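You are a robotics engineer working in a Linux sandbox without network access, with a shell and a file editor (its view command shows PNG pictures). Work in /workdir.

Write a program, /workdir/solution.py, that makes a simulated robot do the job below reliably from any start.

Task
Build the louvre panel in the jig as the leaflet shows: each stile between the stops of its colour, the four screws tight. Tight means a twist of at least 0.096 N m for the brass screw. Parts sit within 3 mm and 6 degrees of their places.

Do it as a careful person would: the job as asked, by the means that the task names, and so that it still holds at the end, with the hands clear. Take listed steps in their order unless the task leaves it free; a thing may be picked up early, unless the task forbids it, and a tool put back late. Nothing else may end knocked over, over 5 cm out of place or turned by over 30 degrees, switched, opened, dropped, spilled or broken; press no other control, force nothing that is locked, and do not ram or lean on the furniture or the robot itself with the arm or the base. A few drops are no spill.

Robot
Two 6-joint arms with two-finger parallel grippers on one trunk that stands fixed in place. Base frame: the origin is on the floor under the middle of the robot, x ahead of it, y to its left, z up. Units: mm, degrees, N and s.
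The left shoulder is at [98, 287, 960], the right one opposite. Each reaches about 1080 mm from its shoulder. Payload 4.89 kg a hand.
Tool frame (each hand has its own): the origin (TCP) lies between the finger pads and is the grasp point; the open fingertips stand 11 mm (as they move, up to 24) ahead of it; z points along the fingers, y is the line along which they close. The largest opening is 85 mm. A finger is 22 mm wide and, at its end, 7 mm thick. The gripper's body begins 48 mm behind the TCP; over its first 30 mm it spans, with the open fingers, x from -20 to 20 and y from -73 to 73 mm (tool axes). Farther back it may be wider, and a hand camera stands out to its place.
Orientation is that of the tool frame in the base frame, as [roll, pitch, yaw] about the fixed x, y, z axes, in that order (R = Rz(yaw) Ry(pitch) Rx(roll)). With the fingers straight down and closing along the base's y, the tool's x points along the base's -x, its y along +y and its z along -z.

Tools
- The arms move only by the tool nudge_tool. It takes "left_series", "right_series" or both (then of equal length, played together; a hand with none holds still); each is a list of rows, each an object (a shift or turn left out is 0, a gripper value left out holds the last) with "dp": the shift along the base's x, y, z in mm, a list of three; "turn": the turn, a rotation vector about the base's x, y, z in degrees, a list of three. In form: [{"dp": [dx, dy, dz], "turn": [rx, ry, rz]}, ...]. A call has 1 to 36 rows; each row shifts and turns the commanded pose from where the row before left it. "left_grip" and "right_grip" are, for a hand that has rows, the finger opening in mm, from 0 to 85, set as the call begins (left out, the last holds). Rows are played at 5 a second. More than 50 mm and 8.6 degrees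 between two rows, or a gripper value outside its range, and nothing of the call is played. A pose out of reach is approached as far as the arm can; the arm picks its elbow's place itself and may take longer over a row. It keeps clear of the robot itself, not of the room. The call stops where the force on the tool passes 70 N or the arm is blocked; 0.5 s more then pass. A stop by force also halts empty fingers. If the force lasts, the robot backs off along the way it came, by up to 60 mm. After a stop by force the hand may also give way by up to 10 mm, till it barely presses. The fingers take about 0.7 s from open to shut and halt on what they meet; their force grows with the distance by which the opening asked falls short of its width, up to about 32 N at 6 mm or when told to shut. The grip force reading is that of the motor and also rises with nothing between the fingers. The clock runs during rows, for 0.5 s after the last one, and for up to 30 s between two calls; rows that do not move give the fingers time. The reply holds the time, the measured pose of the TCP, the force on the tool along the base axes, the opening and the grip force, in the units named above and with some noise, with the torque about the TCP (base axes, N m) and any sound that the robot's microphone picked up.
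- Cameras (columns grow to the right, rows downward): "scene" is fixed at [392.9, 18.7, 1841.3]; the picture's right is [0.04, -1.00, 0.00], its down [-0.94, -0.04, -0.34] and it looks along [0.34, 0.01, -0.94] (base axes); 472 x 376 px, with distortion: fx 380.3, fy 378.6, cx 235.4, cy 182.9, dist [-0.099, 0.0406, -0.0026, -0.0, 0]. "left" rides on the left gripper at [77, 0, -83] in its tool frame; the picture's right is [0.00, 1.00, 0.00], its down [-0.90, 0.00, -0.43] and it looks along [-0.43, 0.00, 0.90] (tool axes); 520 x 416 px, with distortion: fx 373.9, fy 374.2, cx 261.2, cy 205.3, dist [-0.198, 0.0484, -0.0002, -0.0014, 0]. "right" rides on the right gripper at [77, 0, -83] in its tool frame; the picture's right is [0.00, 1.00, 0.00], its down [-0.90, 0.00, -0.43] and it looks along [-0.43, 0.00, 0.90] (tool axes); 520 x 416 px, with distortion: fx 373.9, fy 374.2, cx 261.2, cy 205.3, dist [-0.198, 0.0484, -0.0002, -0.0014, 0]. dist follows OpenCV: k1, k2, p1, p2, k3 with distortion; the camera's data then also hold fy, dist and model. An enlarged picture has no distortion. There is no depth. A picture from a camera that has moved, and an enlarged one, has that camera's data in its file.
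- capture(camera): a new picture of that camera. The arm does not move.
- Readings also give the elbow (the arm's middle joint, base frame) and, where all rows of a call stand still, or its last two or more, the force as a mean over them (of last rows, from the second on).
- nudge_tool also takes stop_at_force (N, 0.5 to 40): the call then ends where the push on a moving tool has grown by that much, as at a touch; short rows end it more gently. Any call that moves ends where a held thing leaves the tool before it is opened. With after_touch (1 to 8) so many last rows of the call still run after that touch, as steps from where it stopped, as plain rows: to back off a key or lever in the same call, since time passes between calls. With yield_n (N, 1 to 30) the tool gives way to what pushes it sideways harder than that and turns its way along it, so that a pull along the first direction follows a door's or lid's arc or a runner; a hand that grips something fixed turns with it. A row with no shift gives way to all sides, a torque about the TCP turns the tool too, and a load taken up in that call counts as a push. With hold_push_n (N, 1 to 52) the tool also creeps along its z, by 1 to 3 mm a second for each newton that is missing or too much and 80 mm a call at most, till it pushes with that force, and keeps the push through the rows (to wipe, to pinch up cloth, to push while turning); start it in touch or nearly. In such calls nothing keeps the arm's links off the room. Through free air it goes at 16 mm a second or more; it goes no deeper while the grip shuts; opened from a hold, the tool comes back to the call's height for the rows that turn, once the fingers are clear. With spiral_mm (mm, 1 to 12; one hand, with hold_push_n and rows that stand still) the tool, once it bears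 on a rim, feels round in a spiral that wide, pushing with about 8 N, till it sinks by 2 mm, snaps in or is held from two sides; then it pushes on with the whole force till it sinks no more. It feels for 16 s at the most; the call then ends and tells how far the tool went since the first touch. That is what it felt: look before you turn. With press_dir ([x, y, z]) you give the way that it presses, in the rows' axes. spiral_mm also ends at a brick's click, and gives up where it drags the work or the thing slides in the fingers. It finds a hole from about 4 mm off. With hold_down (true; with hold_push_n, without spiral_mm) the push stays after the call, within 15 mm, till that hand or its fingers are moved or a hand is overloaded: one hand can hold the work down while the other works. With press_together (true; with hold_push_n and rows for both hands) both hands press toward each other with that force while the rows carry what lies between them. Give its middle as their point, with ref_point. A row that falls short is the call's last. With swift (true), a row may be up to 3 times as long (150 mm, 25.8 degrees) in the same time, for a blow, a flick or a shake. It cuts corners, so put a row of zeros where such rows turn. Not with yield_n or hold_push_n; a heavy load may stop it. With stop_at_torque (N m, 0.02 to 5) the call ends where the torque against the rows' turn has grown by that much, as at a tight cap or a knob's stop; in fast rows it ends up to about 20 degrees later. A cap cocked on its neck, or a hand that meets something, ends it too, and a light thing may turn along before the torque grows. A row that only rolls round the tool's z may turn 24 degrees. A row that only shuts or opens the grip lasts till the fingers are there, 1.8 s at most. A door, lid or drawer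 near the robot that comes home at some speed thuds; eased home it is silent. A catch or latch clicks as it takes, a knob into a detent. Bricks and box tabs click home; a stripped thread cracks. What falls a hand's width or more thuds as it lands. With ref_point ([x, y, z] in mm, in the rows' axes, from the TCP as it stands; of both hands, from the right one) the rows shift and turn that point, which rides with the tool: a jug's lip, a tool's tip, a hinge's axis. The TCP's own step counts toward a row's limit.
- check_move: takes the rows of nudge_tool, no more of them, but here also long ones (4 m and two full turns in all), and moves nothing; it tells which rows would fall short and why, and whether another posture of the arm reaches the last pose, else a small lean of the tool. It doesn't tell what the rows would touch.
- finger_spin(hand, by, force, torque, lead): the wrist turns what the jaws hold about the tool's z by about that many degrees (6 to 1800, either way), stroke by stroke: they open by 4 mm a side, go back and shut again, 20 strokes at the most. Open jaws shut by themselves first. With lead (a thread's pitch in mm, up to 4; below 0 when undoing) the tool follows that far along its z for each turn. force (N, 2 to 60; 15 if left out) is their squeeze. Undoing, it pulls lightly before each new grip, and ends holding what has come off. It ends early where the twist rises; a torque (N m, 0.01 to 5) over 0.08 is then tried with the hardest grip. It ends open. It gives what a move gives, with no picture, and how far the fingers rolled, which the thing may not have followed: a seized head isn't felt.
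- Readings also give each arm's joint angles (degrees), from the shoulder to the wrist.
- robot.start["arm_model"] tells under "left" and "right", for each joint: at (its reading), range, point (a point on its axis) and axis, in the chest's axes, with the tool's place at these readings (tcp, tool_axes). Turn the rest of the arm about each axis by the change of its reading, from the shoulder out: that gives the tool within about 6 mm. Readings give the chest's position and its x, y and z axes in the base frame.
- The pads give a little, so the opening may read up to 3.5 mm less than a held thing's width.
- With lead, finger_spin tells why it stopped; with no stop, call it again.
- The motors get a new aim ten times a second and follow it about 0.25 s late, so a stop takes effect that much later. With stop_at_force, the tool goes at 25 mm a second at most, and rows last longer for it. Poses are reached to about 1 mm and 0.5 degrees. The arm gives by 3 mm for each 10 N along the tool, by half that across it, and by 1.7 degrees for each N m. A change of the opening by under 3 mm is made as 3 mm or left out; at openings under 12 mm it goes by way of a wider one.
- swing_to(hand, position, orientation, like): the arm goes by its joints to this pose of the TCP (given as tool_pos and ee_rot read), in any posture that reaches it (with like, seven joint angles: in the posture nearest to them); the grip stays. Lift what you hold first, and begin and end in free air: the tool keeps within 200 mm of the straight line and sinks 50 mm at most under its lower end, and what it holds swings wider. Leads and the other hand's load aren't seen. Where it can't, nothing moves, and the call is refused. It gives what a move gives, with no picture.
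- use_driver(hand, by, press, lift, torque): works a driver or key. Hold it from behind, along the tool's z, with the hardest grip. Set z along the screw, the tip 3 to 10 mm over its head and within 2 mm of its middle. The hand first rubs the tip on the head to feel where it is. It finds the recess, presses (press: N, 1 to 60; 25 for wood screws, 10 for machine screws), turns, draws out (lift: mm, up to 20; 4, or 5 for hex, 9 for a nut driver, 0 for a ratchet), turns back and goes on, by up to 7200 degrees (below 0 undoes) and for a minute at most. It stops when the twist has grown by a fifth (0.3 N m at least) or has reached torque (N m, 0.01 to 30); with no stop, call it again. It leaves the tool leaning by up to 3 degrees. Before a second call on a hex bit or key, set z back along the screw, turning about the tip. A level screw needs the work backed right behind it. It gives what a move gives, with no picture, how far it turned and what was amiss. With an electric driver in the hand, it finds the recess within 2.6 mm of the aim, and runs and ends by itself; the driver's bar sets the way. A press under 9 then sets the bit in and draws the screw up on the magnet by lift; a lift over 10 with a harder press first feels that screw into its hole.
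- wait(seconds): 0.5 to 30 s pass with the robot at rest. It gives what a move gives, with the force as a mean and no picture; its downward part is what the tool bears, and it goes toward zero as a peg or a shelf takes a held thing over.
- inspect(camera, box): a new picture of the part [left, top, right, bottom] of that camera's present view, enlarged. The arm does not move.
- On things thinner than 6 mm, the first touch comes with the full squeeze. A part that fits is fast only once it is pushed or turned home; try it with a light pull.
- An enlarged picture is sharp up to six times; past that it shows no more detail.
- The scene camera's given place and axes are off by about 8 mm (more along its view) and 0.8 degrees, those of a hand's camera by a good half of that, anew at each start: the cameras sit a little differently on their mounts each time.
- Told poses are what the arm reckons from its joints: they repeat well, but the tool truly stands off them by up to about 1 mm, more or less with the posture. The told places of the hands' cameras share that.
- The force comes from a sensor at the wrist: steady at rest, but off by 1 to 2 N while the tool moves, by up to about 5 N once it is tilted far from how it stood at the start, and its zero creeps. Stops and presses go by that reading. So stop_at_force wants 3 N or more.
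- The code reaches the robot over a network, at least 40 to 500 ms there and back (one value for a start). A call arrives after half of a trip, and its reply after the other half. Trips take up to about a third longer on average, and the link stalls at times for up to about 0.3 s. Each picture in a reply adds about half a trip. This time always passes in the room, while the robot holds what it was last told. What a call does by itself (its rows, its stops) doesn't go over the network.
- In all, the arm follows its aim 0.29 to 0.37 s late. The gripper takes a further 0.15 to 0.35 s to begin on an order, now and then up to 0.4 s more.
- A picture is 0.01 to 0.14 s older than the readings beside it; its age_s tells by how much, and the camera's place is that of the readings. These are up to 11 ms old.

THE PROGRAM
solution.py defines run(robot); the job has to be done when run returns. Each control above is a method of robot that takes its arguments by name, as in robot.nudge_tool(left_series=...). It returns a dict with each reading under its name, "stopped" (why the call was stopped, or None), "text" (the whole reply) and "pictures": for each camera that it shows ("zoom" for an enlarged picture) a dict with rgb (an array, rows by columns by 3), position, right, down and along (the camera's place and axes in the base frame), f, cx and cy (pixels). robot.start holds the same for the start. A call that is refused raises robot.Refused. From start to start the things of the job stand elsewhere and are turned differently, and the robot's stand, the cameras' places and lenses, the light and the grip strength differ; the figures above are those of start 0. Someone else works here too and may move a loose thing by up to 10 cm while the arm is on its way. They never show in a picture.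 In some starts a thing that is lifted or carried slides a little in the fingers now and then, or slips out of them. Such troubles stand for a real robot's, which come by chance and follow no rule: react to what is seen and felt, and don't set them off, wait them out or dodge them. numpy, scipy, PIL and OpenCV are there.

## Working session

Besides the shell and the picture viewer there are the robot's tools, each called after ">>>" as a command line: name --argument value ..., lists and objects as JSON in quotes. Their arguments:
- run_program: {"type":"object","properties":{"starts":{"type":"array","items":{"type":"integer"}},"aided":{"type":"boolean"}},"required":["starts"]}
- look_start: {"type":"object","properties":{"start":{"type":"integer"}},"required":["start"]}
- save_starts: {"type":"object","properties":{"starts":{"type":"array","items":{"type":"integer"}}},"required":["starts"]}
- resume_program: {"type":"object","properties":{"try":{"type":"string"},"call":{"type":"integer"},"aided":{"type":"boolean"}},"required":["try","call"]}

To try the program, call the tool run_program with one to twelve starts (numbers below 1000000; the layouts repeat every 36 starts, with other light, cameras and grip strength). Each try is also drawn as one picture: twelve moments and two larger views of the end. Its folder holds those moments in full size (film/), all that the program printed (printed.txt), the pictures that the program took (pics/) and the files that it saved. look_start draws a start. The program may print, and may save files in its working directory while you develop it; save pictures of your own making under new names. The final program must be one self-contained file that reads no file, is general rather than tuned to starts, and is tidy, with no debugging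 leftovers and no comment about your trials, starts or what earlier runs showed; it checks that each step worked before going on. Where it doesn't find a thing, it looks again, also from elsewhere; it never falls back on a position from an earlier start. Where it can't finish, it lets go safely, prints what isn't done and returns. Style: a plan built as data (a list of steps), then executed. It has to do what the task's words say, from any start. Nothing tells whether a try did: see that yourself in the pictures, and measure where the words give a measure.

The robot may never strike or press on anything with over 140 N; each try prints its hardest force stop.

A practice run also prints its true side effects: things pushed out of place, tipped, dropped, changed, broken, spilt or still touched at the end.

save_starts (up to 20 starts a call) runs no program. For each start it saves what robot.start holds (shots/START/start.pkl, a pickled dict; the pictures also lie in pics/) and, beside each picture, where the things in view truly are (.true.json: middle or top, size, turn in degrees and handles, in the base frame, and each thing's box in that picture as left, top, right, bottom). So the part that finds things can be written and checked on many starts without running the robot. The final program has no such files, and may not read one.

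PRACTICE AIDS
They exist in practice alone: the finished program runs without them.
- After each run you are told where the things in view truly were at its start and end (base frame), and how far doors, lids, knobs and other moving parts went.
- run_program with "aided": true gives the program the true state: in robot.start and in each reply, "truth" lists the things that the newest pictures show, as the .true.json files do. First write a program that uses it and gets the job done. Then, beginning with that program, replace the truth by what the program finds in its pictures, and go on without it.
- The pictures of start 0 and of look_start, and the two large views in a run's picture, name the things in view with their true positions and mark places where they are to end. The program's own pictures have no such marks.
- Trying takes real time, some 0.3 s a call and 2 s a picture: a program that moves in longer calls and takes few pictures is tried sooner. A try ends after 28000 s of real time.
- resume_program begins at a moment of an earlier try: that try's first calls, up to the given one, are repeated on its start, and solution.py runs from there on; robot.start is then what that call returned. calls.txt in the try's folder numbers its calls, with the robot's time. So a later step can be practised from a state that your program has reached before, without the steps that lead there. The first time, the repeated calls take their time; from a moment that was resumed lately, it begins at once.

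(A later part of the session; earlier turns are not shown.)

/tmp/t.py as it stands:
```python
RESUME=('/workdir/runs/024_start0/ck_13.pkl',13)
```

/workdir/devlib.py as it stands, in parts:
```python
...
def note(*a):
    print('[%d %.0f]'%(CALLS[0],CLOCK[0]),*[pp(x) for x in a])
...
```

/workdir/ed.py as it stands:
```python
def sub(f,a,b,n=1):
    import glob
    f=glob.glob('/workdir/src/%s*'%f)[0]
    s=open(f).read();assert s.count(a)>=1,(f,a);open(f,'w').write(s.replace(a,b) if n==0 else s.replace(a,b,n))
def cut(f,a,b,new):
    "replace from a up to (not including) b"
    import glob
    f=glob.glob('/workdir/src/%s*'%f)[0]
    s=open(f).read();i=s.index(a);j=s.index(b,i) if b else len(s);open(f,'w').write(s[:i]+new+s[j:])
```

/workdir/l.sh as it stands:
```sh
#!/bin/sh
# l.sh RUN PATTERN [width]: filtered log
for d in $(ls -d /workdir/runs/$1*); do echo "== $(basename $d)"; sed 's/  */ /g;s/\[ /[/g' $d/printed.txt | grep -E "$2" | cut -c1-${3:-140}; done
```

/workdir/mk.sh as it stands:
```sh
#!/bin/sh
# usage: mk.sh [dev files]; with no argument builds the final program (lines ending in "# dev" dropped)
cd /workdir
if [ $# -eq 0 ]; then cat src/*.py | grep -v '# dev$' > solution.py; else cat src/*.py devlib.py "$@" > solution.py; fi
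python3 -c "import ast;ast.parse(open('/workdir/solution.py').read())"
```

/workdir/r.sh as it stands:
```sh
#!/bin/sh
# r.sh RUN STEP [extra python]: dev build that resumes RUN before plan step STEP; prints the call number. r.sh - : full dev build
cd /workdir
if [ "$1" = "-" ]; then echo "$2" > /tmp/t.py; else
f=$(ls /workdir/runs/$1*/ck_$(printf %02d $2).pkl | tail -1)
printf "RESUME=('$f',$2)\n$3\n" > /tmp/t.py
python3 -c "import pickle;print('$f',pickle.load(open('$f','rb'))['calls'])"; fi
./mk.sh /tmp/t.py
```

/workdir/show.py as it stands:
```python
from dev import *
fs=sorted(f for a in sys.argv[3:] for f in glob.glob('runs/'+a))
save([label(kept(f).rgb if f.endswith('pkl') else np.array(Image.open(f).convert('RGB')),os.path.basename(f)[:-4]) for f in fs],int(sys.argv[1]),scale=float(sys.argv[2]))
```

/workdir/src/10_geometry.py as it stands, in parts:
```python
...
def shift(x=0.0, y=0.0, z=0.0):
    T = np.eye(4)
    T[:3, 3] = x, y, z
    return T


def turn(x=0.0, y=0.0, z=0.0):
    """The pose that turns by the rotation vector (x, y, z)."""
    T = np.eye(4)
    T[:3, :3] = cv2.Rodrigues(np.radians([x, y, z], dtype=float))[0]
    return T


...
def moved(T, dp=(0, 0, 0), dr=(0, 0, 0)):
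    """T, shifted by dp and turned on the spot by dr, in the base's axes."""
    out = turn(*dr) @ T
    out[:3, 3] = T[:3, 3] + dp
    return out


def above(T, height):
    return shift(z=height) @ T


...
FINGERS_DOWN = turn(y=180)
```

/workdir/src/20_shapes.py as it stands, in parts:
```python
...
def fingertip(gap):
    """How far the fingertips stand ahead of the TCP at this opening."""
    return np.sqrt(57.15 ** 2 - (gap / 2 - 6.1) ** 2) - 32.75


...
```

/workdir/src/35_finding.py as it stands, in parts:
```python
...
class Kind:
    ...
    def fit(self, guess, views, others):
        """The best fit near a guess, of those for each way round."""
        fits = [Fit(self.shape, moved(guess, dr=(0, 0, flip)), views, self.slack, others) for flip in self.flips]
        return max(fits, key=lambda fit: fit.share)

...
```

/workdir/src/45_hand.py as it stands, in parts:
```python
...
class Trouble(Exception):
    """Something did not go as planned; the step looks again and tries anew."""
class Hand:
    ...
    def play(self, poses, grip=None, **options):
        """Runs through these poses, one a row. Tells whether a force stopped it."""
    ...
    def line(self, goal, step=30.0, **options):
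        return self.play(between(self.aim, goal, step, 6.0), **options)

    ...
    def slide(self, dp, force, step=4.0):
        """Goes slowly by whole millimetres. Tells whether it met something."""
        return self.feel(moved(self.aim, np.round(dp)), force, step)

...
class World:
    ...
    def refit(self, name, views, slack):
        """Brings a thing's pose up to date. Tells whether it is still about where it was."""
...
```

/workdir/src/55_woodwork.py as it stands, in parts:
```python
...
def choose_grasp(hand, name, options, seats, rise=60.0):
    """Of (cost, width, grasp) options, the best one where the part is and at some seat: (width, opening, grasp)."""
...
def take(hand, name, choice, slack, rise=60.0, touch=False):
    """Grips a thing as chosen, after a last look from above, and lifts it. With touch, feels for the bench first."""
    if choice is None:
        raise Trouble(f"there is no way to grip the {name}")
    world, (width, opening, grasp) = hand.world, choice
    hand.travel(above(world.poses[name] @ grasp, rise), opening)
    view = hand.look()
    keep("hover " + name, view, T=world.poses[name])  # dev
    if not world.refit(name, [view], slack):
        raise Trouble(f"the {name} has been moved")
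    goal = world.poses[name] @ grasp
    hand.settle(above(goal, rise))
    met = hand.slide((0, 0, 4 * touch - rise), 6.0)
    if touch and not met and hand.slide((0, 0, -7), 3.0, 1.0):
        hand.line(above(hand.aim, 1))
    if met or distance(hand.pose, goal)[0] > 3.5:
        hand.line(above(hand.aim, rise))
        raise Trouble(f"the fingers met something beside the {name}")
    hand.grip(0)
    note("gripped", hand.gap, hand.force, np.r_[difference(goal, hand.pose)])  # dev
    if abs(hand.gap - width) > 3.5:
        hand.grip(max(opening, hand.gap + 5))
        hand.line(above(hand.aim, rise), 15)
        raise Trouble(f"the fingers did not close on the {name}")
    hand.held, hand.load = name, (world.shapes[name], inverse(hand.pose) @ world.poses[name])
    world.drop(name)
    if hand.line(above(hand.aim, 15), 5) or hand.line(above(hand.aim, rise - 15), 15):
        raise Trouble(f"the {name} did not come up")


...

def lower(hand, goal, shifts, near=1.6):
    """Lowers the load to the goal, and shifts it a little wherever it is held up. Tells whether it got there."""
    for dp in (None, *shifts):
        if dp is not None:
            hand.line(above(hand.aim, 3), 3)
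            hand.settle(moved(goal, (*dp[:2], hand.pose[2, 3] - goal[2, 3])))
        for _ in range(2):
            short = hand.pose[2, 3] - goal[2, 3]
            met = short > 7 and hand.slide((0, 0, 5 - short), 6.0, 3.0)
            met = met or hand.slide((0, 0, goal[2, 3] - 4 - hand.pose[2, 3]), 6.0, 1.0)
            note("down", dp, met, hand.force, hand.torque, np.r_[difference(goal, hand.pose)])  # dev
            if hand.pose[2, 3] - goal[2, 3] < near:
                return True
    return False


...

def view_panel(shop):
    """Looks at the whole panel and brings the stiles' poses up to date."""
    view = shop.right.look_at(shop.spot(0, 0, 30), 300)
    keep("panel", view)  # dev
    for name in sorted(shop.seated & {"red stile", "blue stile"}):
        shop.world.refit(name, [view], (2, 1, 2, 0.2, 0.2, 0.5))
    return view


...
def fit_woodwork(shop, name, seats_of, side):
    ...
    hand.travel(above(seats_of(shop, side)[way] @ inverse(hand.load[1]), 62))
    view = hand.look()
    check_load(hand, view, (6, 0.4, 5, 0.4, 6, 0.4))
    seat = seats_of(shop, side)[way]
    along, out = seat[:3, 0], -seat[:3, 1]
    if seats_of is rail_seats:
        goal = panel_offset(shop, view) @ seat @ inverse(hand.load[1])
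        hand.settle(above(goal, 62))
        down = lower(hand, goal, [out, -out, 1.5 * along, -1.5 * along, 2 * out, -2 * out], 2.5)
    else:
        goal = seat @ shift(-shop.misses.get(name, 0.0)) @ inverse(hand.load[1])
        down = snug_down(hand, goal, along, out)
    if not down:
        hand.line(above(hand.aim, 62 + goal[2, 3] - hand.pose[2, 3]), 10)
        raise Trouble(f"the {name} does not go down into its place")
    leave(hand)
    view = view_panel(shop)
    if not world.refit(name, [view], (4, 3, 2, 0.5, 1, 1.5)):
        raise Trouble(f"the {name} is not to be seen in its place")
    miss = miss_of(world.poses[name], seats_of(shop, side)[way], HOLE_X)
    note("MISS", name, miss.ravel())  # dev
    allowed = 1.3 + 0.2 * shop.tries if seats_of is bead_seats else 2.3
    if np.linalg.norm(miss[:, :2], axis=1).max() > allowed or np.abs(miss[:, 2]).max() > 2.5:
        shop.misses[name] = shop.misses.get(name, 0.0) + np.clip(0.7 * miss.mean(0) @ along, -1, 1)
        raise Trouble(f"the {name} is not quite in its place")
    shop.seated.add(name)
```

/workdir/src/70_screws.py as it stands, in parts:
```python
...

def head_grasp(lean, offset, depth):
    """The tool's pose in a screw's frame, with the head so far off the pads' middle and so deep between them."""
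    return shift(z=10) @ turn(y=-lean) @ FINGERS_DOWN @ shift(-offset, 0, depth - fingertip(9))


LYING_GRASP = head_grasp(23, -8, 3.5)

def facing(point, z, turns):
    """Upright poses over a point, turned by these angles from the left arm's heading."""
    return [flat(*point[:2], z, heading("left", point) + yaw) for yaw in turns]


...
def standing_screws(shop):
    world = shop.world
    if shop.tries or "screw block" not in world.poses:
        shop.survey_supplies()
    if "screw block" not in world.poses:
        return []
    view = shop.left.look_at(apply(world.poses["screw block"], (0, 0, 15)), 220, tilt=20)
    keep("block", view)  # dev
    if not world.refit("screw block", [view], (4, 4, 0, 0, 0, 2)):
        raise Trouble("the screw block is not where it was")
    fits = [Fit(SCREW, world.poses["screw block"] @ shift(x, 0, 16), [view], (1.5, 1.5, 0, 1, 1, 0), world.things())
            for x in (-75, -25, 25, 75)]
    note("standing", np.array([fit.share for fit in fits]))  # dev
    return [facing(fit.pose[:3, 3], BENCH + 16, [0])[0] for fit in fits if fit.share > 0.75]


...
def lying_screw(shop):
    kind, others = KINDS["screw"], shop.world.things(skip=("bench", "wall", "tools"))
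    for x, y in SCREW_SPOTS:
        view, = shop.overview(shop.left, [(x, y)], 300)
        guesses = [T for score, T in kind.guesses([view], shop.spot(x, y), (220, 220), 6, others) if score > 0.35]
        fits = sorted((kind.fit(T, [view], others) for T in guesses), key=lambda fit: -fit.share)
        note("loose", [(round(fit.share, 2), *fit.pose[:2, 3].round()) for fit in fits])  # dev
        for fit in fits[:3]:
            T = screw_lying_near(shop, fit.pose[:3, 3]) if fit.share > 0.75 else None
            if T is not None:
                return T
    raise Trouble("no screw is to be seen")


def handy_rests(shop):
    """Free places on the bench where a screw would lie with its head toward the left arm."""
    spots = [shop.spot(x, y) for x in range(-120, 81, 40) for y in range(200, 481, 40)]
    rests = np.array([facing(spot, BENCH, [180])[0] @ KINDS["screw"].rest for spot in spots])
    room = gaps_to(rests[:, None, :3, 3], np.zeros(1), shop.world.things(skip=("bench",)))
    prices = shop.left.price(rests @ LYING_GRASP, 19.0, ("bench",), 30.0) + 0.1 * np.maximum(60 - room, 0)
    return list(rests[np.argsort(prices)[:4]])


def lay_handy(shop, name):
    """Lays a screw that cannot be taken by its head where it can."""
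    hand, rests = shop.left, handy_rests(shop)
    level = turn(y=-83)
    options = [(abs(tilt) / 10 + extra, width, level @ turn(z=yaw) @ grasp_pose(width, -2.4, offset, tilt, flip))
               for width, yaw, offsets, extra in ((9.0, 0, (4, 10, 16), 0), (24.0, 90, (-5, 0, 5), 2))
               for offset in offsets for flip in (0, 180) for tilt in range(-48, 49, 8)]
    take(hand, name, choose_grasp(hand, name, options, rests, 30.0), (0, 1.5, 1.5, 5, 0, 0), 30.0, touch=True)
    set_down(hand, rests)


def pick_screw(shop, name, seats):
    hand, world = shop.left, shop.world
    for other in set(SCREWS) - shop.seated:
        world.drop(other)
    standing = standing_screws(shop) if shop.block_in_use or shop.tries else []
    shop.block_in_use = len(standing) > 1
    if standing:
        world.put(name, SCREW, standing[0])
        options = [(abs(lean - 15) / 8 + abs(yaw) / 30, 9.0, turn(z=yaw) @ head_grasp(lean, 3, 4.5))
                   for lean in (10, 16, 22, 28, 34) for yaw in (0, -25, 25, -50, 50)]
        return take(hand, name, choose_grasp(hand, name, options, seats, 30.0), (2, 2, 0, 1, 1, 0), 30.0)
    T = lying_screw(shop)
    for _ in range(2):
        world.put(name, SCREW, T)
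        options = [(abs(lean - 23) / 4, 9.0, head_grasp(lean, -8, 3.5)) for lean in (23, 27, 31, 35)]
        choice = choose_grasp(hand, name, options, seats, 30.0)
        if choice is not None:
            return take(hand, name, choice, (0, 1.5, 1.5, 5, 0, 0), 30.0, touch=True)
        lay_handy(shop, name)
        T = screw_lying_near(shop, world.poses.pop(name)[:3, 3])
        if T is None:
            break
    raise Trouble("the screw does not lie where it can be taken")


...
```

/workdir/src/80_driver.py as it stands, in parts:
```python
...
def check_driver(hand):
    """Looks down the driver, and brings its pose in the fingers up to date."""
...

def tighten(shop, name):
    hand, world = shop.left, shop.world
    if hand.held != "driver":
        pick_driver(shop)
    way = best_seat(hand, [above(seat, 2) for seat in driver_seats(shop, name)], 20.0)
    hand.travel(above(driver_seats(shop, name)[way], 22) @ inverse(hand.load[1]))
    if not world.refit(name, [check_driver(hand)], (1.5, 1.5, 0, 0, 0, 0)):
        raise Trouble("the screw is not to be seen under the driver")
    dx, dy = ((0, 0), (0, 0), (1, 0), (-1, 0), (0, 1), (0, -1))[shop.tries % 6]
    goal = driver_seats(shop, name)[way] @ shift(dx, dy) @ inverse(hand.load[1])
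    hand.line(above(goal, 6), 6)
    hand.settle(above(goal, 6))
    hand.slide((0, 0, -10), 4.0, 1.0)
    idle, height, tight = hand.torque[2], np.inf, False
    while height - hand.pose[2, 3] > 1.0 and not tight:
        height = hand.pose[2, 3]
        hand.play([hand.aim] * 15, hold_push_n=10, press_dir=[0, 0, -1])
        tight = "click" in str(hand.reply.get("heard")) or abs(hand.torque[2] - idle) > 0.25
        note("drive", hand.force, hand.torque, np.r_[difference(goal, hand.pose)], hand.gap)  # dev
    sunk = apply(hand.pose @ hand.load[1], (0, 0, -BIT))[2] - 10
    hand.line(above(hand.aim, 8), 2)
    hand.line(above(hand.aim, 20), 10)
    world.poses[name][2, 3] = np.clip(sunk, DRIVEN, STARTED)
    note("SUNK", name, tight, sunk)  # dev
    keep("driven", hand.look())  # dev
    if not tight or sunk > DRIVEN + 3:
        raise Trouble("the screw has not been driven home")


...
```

```bash
cd /workdir; ./l.sh 025 'against|down|TROUBLE|load|MISS|hole|standing|loose|lying|grasp|gripped|tip|drive|SUNK|STOP|SOUND|DONE|refit screw [0-9]' 150 | head -120
```

```text
== 025_start0
[417 840] grasp bead 1 3.06 30.00 40.00 <[-4.3 0. 22.7] r[180. 16. 180.]>
[423 854] gripped 29.90 [0.89 0.3 0.2 ] [-0.41 0.18 0.45 -0.14 0.06 -0.01]
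[428 862] load 29.90 1.00 1.00 [0.24 0.06 0.3 0.39 0.15 0.05] [0.02 -0.45 0.13 -0.07 -0.01 0.04]
[431 872] down None True [-1.4 0.7 0.2] [0.02 -0.18 -0.05] [0.37 -0.18 1.26 -0.01 -0.16 0.13]
[433 875] against [-0.6 0.9 -1.9] [-0.53 -0.17 2.96 -0.11 -0.16 0.23]
[434 877] down None True [-0.8 0.8 0. ] [-0.02 -0.12 0. ] [0. 0.2 1.36 -0.11 -0.16 0.13]
[439 886] MISS bead 1 [-0.68 1.33 1.17 -0.61 1.33 1.02]
[439 886] TROUBLE lay the far bead the bead 1 is not quite in its place None None
[453 911] grasp bead 1 3.32 30.00 40.00 <[-4.3 0. 22.7] r[180. 16. 180.]>
[459 924] gripped 29.90 [-0.28 0.66 -0.6 ] [-0.3 -0.27 -0.04 0.03 -0.21 0.06]
[464 930] load 29.90 1.00 1.00 [0.25 0.06 0.29 0.39 0.15 0.05] [-0.09 -0.84 0.36 -0.16 -0.01 0. ]
[467 940] down None True [-0.2 1. 0.2] [-0.06 -0.06 -0.02] [-0.35 -0.46 1.49 0.21 -0.19 0.19]
[469 943] against [-0.8 1.4 -2.1] [-0.45 -0.25 3.59 0.21 -0.19 0.19]
[470 945] down None True [-0.4 1.5 0.2] [-0.18 -0.07 -0.04] [0. 0. 1.69 0.21 -0.19 0.19]
[471 947] down None True [-0.2 1.2 0.1] [-0.09 -0.05 -0.07] [0. 0. 1.69 0.21 -0.19 0.19]
[474 952] down [-1. 0. 0.] True [0.7 1. 0. ] [-0.03 0.05 -0.03] [-1.2 -0.1 1.59 0.21 -0.19 0.19]
[479 961] MISS bead 1 [-1.19 0.06 0.96 -1.73 0.06 1.33]
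[479 961] TROUBLE lay the far bead the bead 1 is not quite in its place None None
[493 986] grasp bead 1 3.44 30.00 40.00 <[-4.3 0. 22.7] r[180. 16. 180.]>
[500 1001] gripped 29.90 [-0.26 0.83 -0.81] [0.29 0.11 0.71 0.02 -0.04 0.15]
[505 1007] load 29.90 1.00 1.00 [0.26 0.06 0.31 0.39 0.15 0.05] [0.47 -0.52 -0.3 -0.02 -0.01 0.01]
[509 1017] down None True [-0.7 1.5 0.5] [-0.07 -0.13 -0.05] [-0.16 0.84 1.17 -0.34 -0.06 -0.16]
[511 1021] against [-1.7 1.2 -1.7] [-0.46 0.45 2.57 -0.44 -0.07 0.14]
[512 1023] down None True [-1.1 0.9 -0.1] [-0.01 -0.14 0.03] [-0.4 0. 1.47 -0.44 -0.06 -0.06]
[517 1033] MISS bead 1 [-0.96 0.61 1.59 -0.4 0.61 0.66]
[518 1034] DONE 13 lay the far bead tries 2 cpu 3.88
[521 1040] grasp bead 2 1.39 30.00 40.00 <[-0. 0. 20.6] r[180. 0. 180.]>
[527 1053] gripped 29.90 [0.42 0.92 0.04] [0.17 0.16 0.03 0.05 -0.07 0.02]
[532 1062] load 29.90 1.00 1.00 [0.2 0.07 0.38 0.4 0.3 0.07] [0.1 0.2 0.46 0.08 0.02 0.24]
[536 1072] down None True [0.3 0.1 0.7] [0.14 0.03 0. ] [-0.53 0.41 1.53 0.15 -0.24 -0.1 ]
[538 1076] against [1.2 0.2 -0.6] [-0.63 -0.09 3.53 -0.15 -0.24 0. ]
[539 1078] down None True [0.3 0.5 0.8] [0.03 0.04 0.01] [0. 0.2 1.53 0.15 -0.24 0. ]
[544 1087] MISS bead 2 [-0.24 0.82 1.34 -0.15 0.82 0.64]
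[545 1089] DONE 14 lay the near bead tries 0 cpu 4.27
[549 1099] hole 1.00 [872.99 -20.16 796. ] [0.24 -0.02 -0. ]
[552 1104] standing [0.76 1. 1. 0.34]
[552 1104] grasp screw 1 1.57 9.00 19.00 <[-2.6 0. 29.9] r[180. 16. 180.]>
[555 1108] refit screw 1 1.00 1.00 <[907.6 280.6 756. ] r[0. 0.1 -9.3]> [0.71 -0.92 0. 0.03 0.05 0. ]
[558 1114] gripped 8.80 [0.35 -0.39 0.45] [0.11 0.58 0.66 0.03 -0.26 0.31]
[563 1122] load 8.80 1.00 1.00 [1.08 0.14 0.94 1.18 1.99 0. ] [0.23 0.17 -0.1 -0.78 0.72 -0. ]
[567 1130] screw down 0 0 False [0.4 -1.3 0.6] [-0.21 -0.21 -0.32 -0.04 -0.19 0.14]
[571 1135] refit screw 1 0.70 0.64 <[872.9 -19.8 799. ] r[-0.2 -0.1 -73.4]> [-0.05 0.34 -0.05 -0.12 0.13 0. ]
[572 1137] DONE 15 stand screw 1 in its hole tries 0 cpu 4.79
[575 1141] hole 1.00 [873.35 119.75 796. ] [0.56 -0.11 0. ]
[578 1146] standing [0.15 0.88 0.88 0.24]
[578 1146] grasp screw 2 1.30 9.00 19.00 <[-2.6 0. 29.9] r[180. 16. 180.]>
[581 1150] refit screw 2 0.97 0.94 <[908.6 330.5 756. ] r[0. 0. -6.]> [0.29 0.03 -0. 0. 0.01 -0. ]
[586 1158] gripped 8.80 [0.2 -0.75 0.03] [0.46 -0.38 0.26 0.02 0.18 0.12]
[591 1166] load 8.80 1.00 1.00 [1.04 0.13 0.93 1.17 1.77 0. ] [-0.14 0.18 -0.02 -0.53 -1.46 0.01]
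[594 1173] screw down 0 0 False [0.1 -0.6 2.1] [0.32 -0.06 -0.35 -0.01 0.06 0.02]
[598 1177] refit screw 2 0.69 0.59 <[873.5 120.3 798.9] r[-0.2 -0.1 -65.3]> [0.18 0.58 -0.06 -0.16 0.13 0. ]
[599 1179] DONE 16 stand screw 2 in its hole tries 0 cpu 5.31
[602 1183] hole 1.00 [682.72 -19.41 796. ] [-0.03 0.67 -0. ]
[605 1188] standing [0.2 0.2 1. 0.28]
[605 1188] grasp screw 3 1.28 9.00 19.00 <[-2.6 0. 29.9] r[180. 16. 180.]>
[608 1192] refit screw 3 1.00 1.00 <[909. 380.9 756. ] r[0. 0. -2.6]> [0.13 -0.26 0. 0.04 0. -0. ]
[612 1200] gripped 9.20 [0.53 -0.61 0.23] [0.19 0.54 -0.73 0.07 0.19 -0.15]
[617 1209] load 9.20 0.90 0.86 [1.07 0.13 0.9 1.24 1.82 0. ] [0. 0.16 0.17 -0.99 -0.25 0. ]
[619 1214] screw down 0 0 False [1.5 -3.3 -0.7] [0.25 -0.35 -0.13 -0.29 -0.12 0.17]
[623 1219] refit screw 3 0.98 0.97 <[683.3 -19.5 799.1] r[0.4 0.2 9.8]> [0.6 -0.08 0.05 0.32 0.21 -0. ]
[624 1221] DONE 17 stand screw 3 in its hole tries 0 cpu 5.90
[627 1225] hole 1.00 [683.16 120.19 796. ] [0.37 0.27 -0. ]
[630 1229] loose [(np.float64(0.96), np.float64(848.0), np.float64(412.0)), (np.float64(0.64), np.float64(790.0), np.float64(327.0)), (np.float64(0.62
[633 1234] lying 0.97 <[849.4 411.5 743.2] r[-2.8 83. 75. ]>
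[633 1234] grasp screw 4 100.00
[633 1234] grasp screw 4 5.94 9.00 19.00 <[-24.5 0. 0.3] r[-0. -73. -180.]>
[636 1240] refit screw 4 1.00 1.00 <[848.5 410.4 743.1] r[-3. 83. 75.]> [-0.89 -1.08 -0.16 -0.01 -0.02 0.21]
[642 1251] gripped 4.10 [0.58 -1.54 0.59] [-0.16 -0.51 0.98 0.32 0.03 0.1 ]
stand screw 4 in its hole: the fingers did not close on the screw 4
[644 1255] TROUBLE stand screw 4 in its hole the fingers did not close on the screw 4 None None
[649 1262] hole 1.00 [683.38 120.03 796. ] [0.6 0.12 -0. ]
[658 1275] found driver <[833.6 577.4 967.3] r[0.4 0.2 17.3]>
[661 1282] standing [0.19 0.2 0.14 0.21]
[664 1286] loose [(np.float64(0.94), np.float64(848.0), np.float64(411.0))]
[667 1290] lying 0.97 <[848.8 411.2 743.2] r[-2.6 83. 75. ]>
[667 1290] grasp screw 4 100.00
[667 1290] grasp screw 4 6.16 9.00 19.00 <[-23.8 0. 6.3] r[-0. -73. -180.]>
[670 1296] refit screw 4 1.00 1.00 <[847.5 410.2 743. ] r[-2.4 83. 75. ]> [-1.35 -1.05 -0.17 0.01 0.02 -0.17]
[677 1309] gripped 8.30 [0.63 -1.5 -0.63] [-0.17 0.26 0.03 -0.18 0.07 -0.15]
[680 1316] STOP nudge_tool stopped in row 19 (left hand): the held thing left the tool; the commanded pose is now the measured one
stand screw 4 in its hole: the left hand was held up on its way
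[680 1316] TROUBLE stand screw 4 in its hole the left hand was held up on its way stopped in row 19 (left hand): the held thing left the tool; the com
[685 1324] hole 1.00 [683.21 119.96 796. ] [0.42 0.04 -0. ]
[694 1336] found driver <[833.6 577.2 967.2] r[0.4 0.1 17.3]>
[697 1344] standing [0.15 0.11 0.37 0.25]
[700 1348] loose []
[703 1352] loose [(np.float64(1.0), np.float64(834.0), np.float64(435.0))]
[706 1357] lying 0.99 <[834.4 434.8 743.6] r[-5.8 83. -60. ]>
[706 1357] grasp screw 4 18.44 9.00 19.00 <[-18.5 0. 22.5] r[180. 35. 180.]>
[709 1362] refit screw 4 0.99 0.98 <[834.6 433.9 743.7] r[-6.1 83. -60. ]> [0.16 -0.85 0.1 -0.02 0.03 0.33]
[714 1372] gripped 8.80 [2.51 -2.92 -2.2 ] [0.28 -0.14 0.38 0.3 -0.13 -0.07]
[719 1381] load 8.80 0.92 0.86 [1.28 0.13 0.51 1.34 3.17 0. ] [-0.1 -0.11 -0.26 -1.69 -0.48 -0.01]
[721 1387] screw down 0 0 False [0.6 -0.9 2.6] [-0.17 -0.02 0.49 -0.08 -0.34 0.23]
[725 1391] refit screw 4 1.00 1.00 <[684.1 120.4 799.2] r[-0.1 0.2 4.3]> [0.89 0.45 0.21 -0.14 0.24 -0. ]
[726 1393] DONE 18 stand screw 4 in its hole tries 2 cpu 14.12
[726 1393] grasp driver 0.00 42.00 52.00 <[0. 0. -22.] r[180. 20. 180.]>
[729 1399] refit driver 1.00 1.00 <[833.5 576.9 967.4] r[0.5 0.2 17.3]> [-0.07 -0.29 0.25 0.09 0.07 -0.03]
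[732 1409] gripped 42.00 [0.78 -0.78 -0.31] [-0.13 0.02 -1.22 -0. -0.26 0.14]
[737 1419] load 42.00 1.00 1.00 [0.53 0.32 0.33 0.21 0.31 0.79] [-0.22 0.38 -0.08 0.02 0.06 -0.06]
[737 1419] tip 0.71 [0.01 -0.06 -220. ]
[737 1419] refit screw 1 0.56 0.38 <[873.3 -19.6 799. ] r[-0. 0. -28.4]> [0.32 0.19 -0. -0. 0. 0. ]
[741 1429] drive [0.01 -0.45 4.76] [0.12 0.26 -0.02] [-0.55 1.16 -4.65 -0.16 0.07 -0.07] 42.00
[742 1433] drive [-0.11 -0.81 5.6 ] [0.18 0.36 -0.02] [-0.55 1.36 -9.45 -0.16 0.07 -0.07] 42.00
[743 1437] SOUND click
[743 1437] drive [0.08 -0.59 5.72] [0.09 0.33 0.54] [-0.15 1.26 -12.75 -0.16 0.07 1.03] 42.00
[745 1440] SUNK screw 1 True 788.25
[748 1443] DONE 19 tighten screw 1 tries 0 cpu 14.45
[751 1447] load 42.00 1.00 1.00 [0.53 0.32 0.32 0.21 0.32 0.8 ] [0.28 -0.23 0.11 0.44 0.31 -0.04]
[751 1447] tip 0.78 [-0.06 0.05 -220. ]
[751 1447] refit screw 2 0.33 0.10 <[873.7 120.5 799. ] r[-0. 0. -20.2]> [0.12 0.18 -0. -0. 0. -0. ]
tighten screw 2: the screw is not to be seen under the driver
[751 1447] TROUBLE tighten screw 2 the screw is not to be seen under the driver None None
[756 1453] load 42.00 1.00 1.00 [0.53 0.32 0.32 0.21 0.32 0.8 ] [-0.01 -0.07 -0. -0.01 0.02 0. ]
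[756 1453] tip 0.92 [0.1 0.11 -220. ]
[756 1453] refit screw 2 0.46 0.41 <[873.7 120.2 799. ] r[0. 0. -20.2]> [0.14 -0.13 0. 0. 0. 0. ]
tighten screw 2: the screw is not to be seen under the driver
[756 1453] TROUBLE tighten screw 2 the screw is not to be seen under the driver None None
[761 1459] load 42.00 1.00 1.00 [0.53 0.32 0.32 0.21 0.32 0.8 ] [-0.13 0.04 -0. 0. 0.01 0.02]
[761 1459] tip 0.89 [0.06 0.12 -220. ]
```

View /workdir/runs/025_start0/film.png

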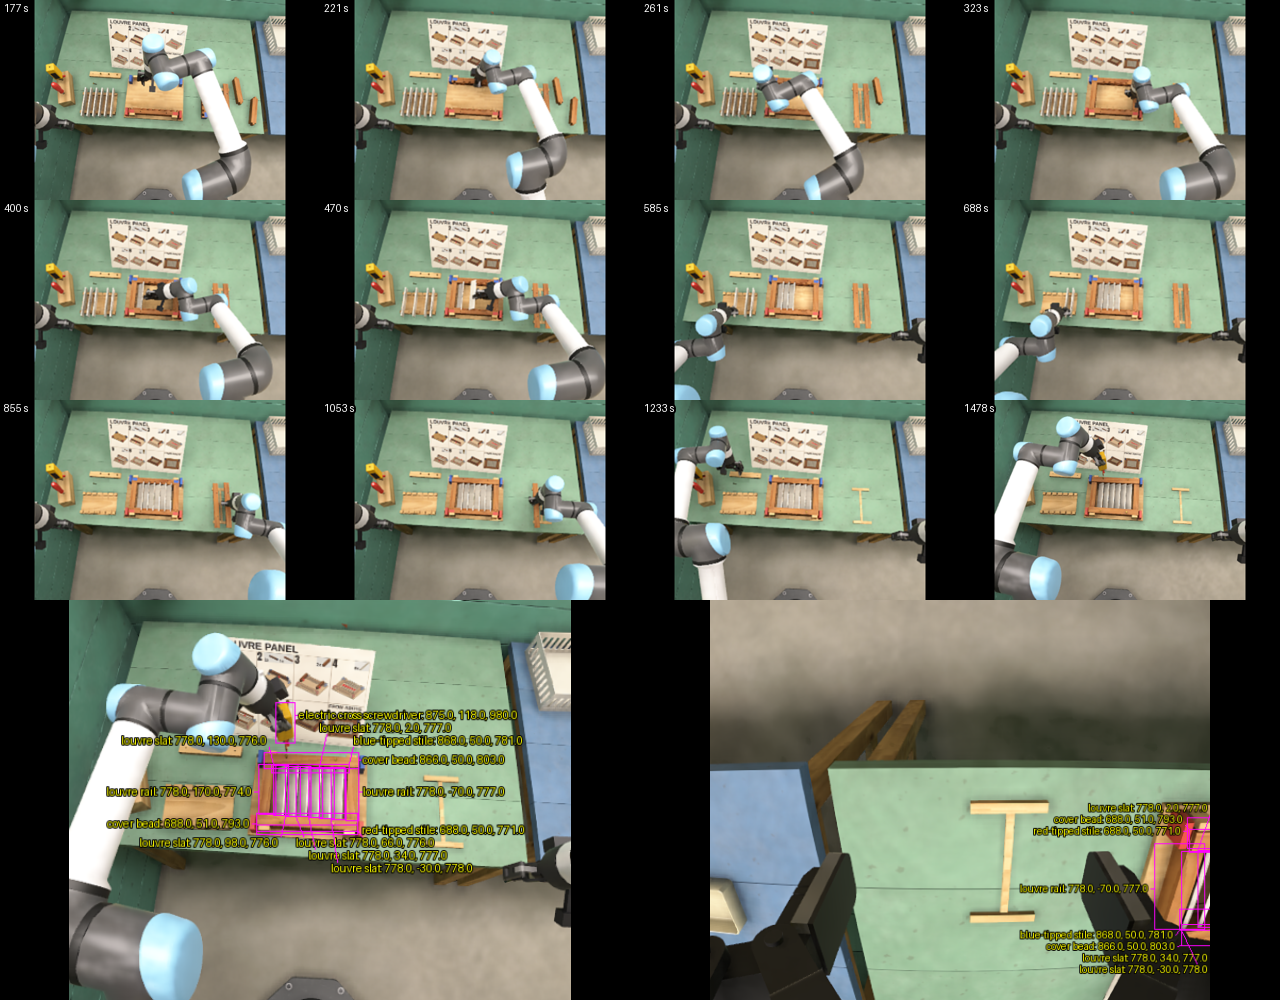

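```bash
cd /workdir && ls runs/025_start0 | grep v07 | tr '\n' ' '; python3 show.py 3 1 '025*/v0737*' '025*/v0747*' '025*/v0751*' '025*/v0636*' '025*/v0670*' '025*/v0709*'
```

```text
v0700_survey.pkl v0703_survey.pkl v0706_lying.pkl v0709_hover_screw_4.pkl v0719_load_screw_4.pkl v0725_stood.pkl v0729_hover_driver.pkl v0737_load_driver.pkl v0747_driven.pkl v0751_load_driver.pkl v0756_load_driver.pkl v0761_load_driver.pkl v0765_load_driver.pkl v0770_load_driver.pkl v0774_load_driver.pkl 
```

View /workdir/pics/s.png

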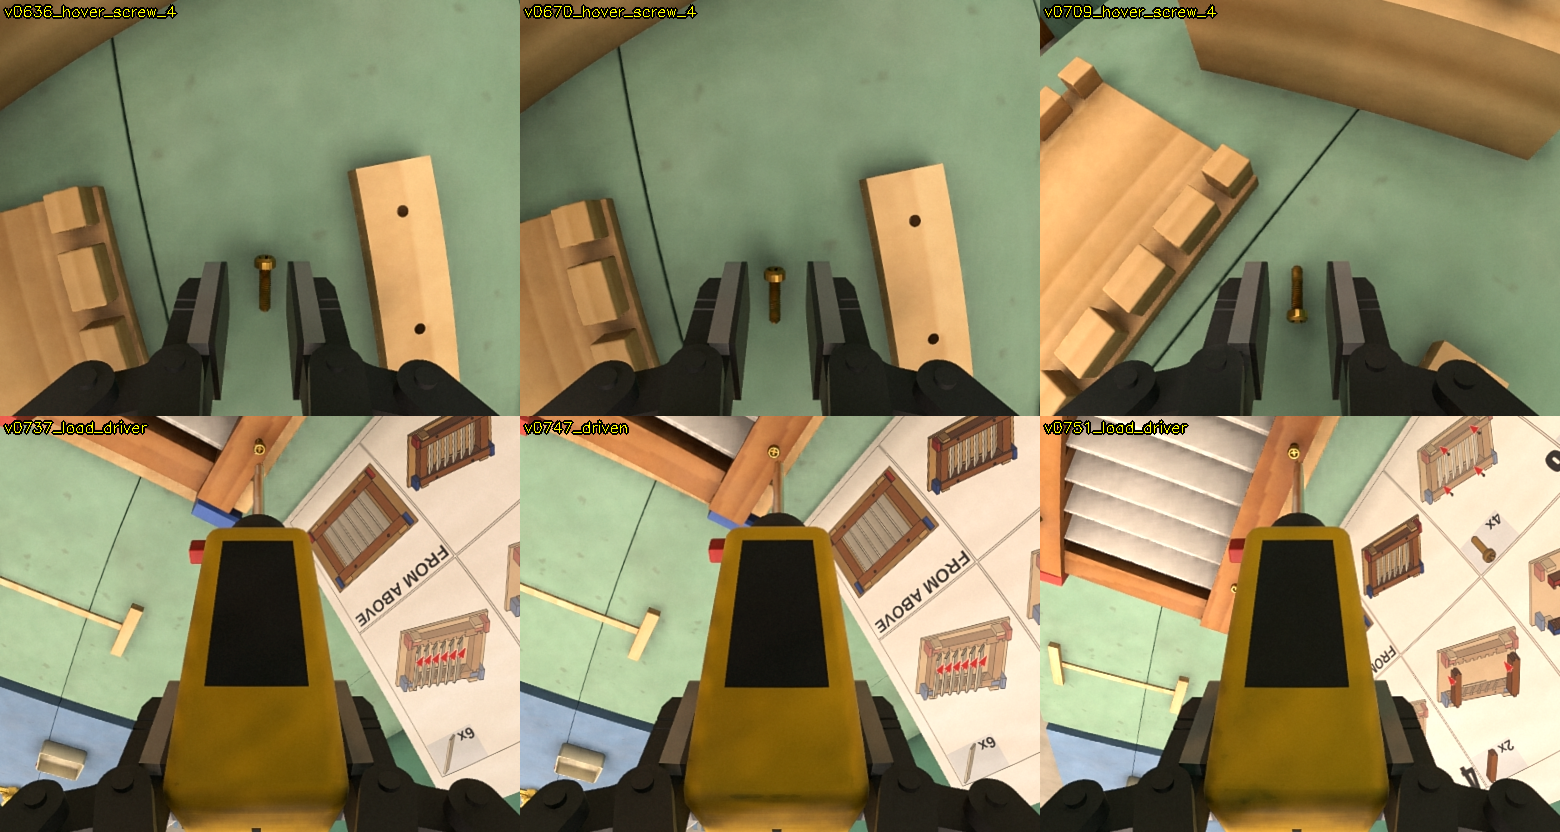

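```bash
cd /workdir && python3 - <<'E'
from ed import *
cut('70','def head_grasp','def facing','''def head_grasp(lean):
    """The tool's pose in a standing screw's frame, with the head just inside the pads' ends."""
    return shift(z=10) @ turn(y=-lean) @ FINGERS_DOWN @ shift(-3, 0, 4.5 - fingertip(9))


def lying_grasp(yaw, tilt):
    """The tool's pose in a lying screw's frame, with the pads' lowest corner on the bench.

    At yaw 0 or 180 the pads meet the sides of the head; at 90 or 270 they meet the screw's two ends."""
    x, height, width = (9.9, 4.65, 9.0) if yaw % 180 == 0 else (0.0, 3.4, 24.0)
    sin, cos = abs(np.sin(np.radians(tilt))), np.cos(np.radians(tilt))
    inset = np.clip(0.35 * height / max(sin, 0.01), height / (sin + cos), 11)
    depth = (height - inset * sin) / cos
    anchor = turn(y=-83) @ shift(x, 0, height - 3.4) @ turn(z=yaw) @ turn(y=-tilt)
    return anchor @ FINGERS_DOWN @ shift(np.sign(tilt) * (inset - 11), 0, depth - fingertip(width))


''')
sub('70','rests @ LYING_GRASP','rests @ lying_grasp(0, -60)')
cut('70','    level = turn(y=-83)','    take(hand, name, choose_grasp(hand, name, options, rests','''    options = [(abs(tilt) / 10 + extra, width, lying_grasp(yaw, tilt)) for tilt in range(-48, 49, 8)
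               for width, yaws, extra in ((9.0, (0, 180), 0), (24.0, (90, 270), 3)) for yaw in yaws]
''')
sub('70','head_grasp(lean, 3, 4.5)','head_grasp(lean)')
sub('70','[(abs(lean - 23) / 4, 9.0, head_grasp(lean, -8, 3.5)) for lean in (23, 27, 31, 35)]','[((60 - tilt) / 4, 9.0, lying_grasp(0, -tilt)) for tilt in (60, 56, 52, 48)]')
sub('70','if fit.share > 0.75]','if fit.share > 0.6]')
sub('70','[(round(fit.share, 2), *fit.pose[:2, 3].round()) for fit in fits])','*[np.r_[fit.share, fit.pose[:2, 3].round()] for fit in fits])')
sub('55','''    if touch and not met and hand.slide((0, 0, -7), 3.0, 1.0):
        hand.line(above(hand.aim, 1))
''','''    if touch and not met:
        hand.slide((0, 0, -7), 3.0, 1.0)
''')
sub('55','near=1.6','near=2.2')
sub('55','-2 * out], 2.5)','-2 * out])')
sub('55','''    for name in sorted(shop.seated & {"red stile", "blue stile"}):
''','''    for name in sorted(shop.seated & {"red stile", "blue stile"}) if stiles else ():
''')
sub('55','''def view_panel(shop):
    """Looks at the whole panel and brings the stiles' poses up to date."""''','''def view_panel(shop, stiles=True):
    """Looks at the whole panel and, unless told not to, brings the stiles' poses up to date."""''')
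sub('55','''    view = view_panel(shop)
    if not world.refit(name''','''    view = view_panel(shop, stiles=seats_of is not bead_seats)
    if not world.refit(name''')
cut('55','    allowed = 1.3','        shop.misses[name]','''    allowed = 1.5 + 0.15 * shop.tries if seats_of is bead_seats else 2.3
    if abs(miss.mean(0) @ along) > allowed or np.abs(miss).max() > 2.5:
''')
sub('80','''    if not world.refit(name, [check_driver(hand)], (1.5, 1.5, 0, 0, 0, 0)):
        raise Trouble("the screw is not to be seen under the driver")
''','''    world.refit(name, [check_driver(hand)], (1, 1, 0, 0, 0, 0))
''')
sub('80','''    hand.line(above(hand.aim, 8), 2)
    hand.line(above(hand.aim, 20), 10)
''','''    withdraw(hand, idle)
''')
sub('80','def tighten(','''def withdraw(hand, idle):
    """Takes the twist off the bit, which would else cling to the screw, and draws it out."""
    for _ in range(5):
        twist = hand.torque[2] - idle
        note("twist", twist, hand.force, hand.torque, hand.pose)  # dev
        if abs(twist) < 0.06:
            break
        hand.play([moved(hand.aim, dr=(0, 0, np.sign(twist) * max(0.5, round(3.4 * abs(twist)) / 2)))] * 3)
    for _ in range(6):
        hand.play([above(hand.aim, 2)] * 3)
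        note("up", hand.force, hand.torque, hand.pose)  # dev
    hand.line(above(hand.aim, 16), 8)


def tighten(''')
E
./r.sh 025 19
```

```text
/workdir/runs/025_start0/ck_19.pkl 726
```

>>> resume_program --try "025_start0" --call 312 --aided true

```text
start 0: the program ran to its end; ended at 784 s after 83 calls; force stops 0; side effects: lv tools power is still touched; picture: runs/026_start0/film.png
truly, at the start (base frame, mm): red-tipped stile middle [796.0, -178.0, 758.0], turned -1.0 degrees; louvre rail middle [849.0, -435.0, 758.0], turned -84.0 degrees; cover bead middle [757.0, -305.0, 754.0], turned 0.0 degrees; blue-tipped stile middle [808.0, -233.0, 758.0], turned -180.0 degrees; louvre rail middle [729.0, -519.0, 758.0], turned 80.0 degrees; cover bead middle [758.0, -367.0, 754.0], turned 0.0 degrees; louvre slat middle [724.0, 445.0, 767.0], turned -90.0 degrees; louvre slat middle [725.0, 413.0, 767.0], turned -90.0 degrees; louvre slat middle [726.0, 381.0, 767.0], turned -90.0 degrees; louvre slat middle [727.0, 349.0, 767.0], turned -90.0 degrees; louvre slat middle [728.0, 317.0, 767.0], turned -90.0 degrees; louvre slat middle [729.0, 285.0, 767.0], turned -90.0 degrees; brass screw middle [849.0, 411.0, 743.0], turned -167.0 degrees; brass screw middle [909.0, 381.0, 756.0], turned -91.0 degrees; brass screw middle [908.0, 331.0, 756.0], turned -91.0 degrees; brass screw middle [907.0, 281.0, 756.0], turned -91.0 degrees
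truly, at the end (base frame, mm): red-tipped stile middle [688.0, 50.0, 770.0], turned -90.0 degrees; louvre rail middle [778.0, -70.0, 770.0], turned -90.0 degrees; cover bead middle [757.0, -305.0, 754.0], turned 0.0 degrees; blue-tipped stile middle [868.0, 50.0, 770.0], turned -90.0 degrees; louvre rail middle [778.0, 170.0, 770.0], turned -90.0 degrees; cover bead middle [758.0, -367.0, 754.0], turned 0.0 degrees; louvre slat middle [778.0, 66.0, 771.0], turned -90.0 degrees; louvre slat middle [778.0, 98.0, 771.0], turned -90.0 degrees; louvre slat middle [777.0, -13.0, 791.0], turned -89.0 degrees; louvre slat middle [778.0, 130.0, 771.0], turned -90.0 degrees; louvre slat middle [728.0, 317.0, 767.0], turned -80.0 degrees; louvre slat middle [729.0, 285.0, 767.0], turned -80.0 degrees; brass screw middle [909.0, 381.0, 756.0], turned -91.0 degrees; brass screw middle [908.0, 331.0, 756.0], turned -91.0 degrees; electric cross screwdriver middle [874.0, -22.0, 963.0], turned -59.0 degrees; way bar (green end pushed in: it drives in; red: o middle [870.0, -25.0, 913.0], slid to 5.0 (shut -5.0, open 5.0)
truly, parts that move: way bar (green end pushed in: it drives in; red: o slides from -5 (shut) to 5 (open) mm: 5 at the start, 5 to 5 on the way, 5 at the end
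```

```bash
cd /workdir; sed -n '724,728p' runs/025_start0/calls.txt; grep -c . runs/025_start0/calls.txt; tail -2 solution.py
```

```text
724 1391.4 s wait
725 1391.7 s capture
726 1393.2 s wait
727 1397.3 s nudge_tool
728 1398.6 s wait
776
RESUME=('/workdir/runs/025_start0/ck_19.pkl',19)
```

>>> resume_program --try "025_start0" --call 726 --aided true

```text
start 0: the program ran to its end; ended at 1629 s after 124 calls; force stops 0; side effects: none; picture: runs/027_start0/film.png
truly, at the start (base frame, mm): red-tipped stile middle [796.0, -178.0, 758.0], turned -1.0 degrees; louvre rail middle [849.0, -435.0, 758.0], turned -84.0 degrees; cover bead middle [757.0, -305.0, 754.0], turned 0.0 degrees; blue-tipped stile middle [808.0, -233.0, 758.0], turned -180.0 degrees; louvre rail middle [729.0, -519.0, 758.0], turned 80.0 degrees; cover bead middle [758.0, -367.0, 754.0], turned 0.0 degrees; louvre slat middle [724.0, 445.0, 767.0], turned -90.0 degrees; louvre slat middle [725.0, 413.0, 767.0], turned -90.0 degrees; louvre slat middle [726.0, 381.0, 767.0], turned -90.0 degrees; louvre slat middle [727.0, 349.0, 767.0], turned -90.0 degrees; louvre slat middle [728.0, 317.0, 767.0], turned -90.0 degrees; louvre slat middle [729.0, 285.0, 767.0], turned -90.0 degrees; brass screw middle [849.0, 411.0, 743.0], turned -167.0 degrees; brass screw middle [909.0, 381.0, 756.0], turned -91.0 degrees; brass screw middle [908.0, 331.0, 756.0], turned -91.0 degrees; brass screw middle [907.0, 281.0, 756.0], turned -91.0 degrees
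truly, at the end (base frame, mm): red-tipped stile middle [688.0, 50.0, 770.0], turned -90.0 degrees; louvre rail middle [778.0, -70.0, 770.0], turned -90.0 degrees; cover bead middle [689.0, 51.0, 792.0], turned -90.0 degrees; blue-tipped stile middle [868.0, 50.0, 770.0], turned -90.0 degrees; louvre rail middle [778.0, 170.0, 770.0], turned -90.0 degrees; cover bead middle [868.0, 50.0, 792.0], turned 90.0 degrees; louvre slat middle [778.0, 66.0, 771.0], turned -90.0 degrees; louvre slat middle [778.0, 98.0, 771.0], turned -90.0 degrees; louvre slat middle [778.0, 34.0, 771.0], turned -90.0 degrees; louvre slat middle [778.0, 130.0, 771.0], turned -90.0 degrees; louvre slat middle [778.0, 2.0, 771.0], turned -90.0 degrees; louvre slat middle [778.0, -30.0, 771.0], turned -90.0 degrees; brass screw middle [873.0, -20.0, 788.0], turned 112.0 degrees; cross screwdriver middle [754.0, 554.0, 841.0], turned 17.0 degrees; slat comb middle [726.0, 365.0, 751.0], turned -88.0 degrees; electric cross screwdriver middle [833.0, 579.0, 899.0], turned 17.0 degrees
truly, parts that move: way bar (green end pushed in: it drives in; red: o slides from -5 (shut) to 5 (open) mm: 5 at the start, 5 to 5 on the way, 5 at the end; electric cross screwdriver shaft turns from 0 (shut) to 360 (open) degrees: -1908.9 at the start, -7811.6 to -1908.9 on the way, -7811.6 at the end
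```

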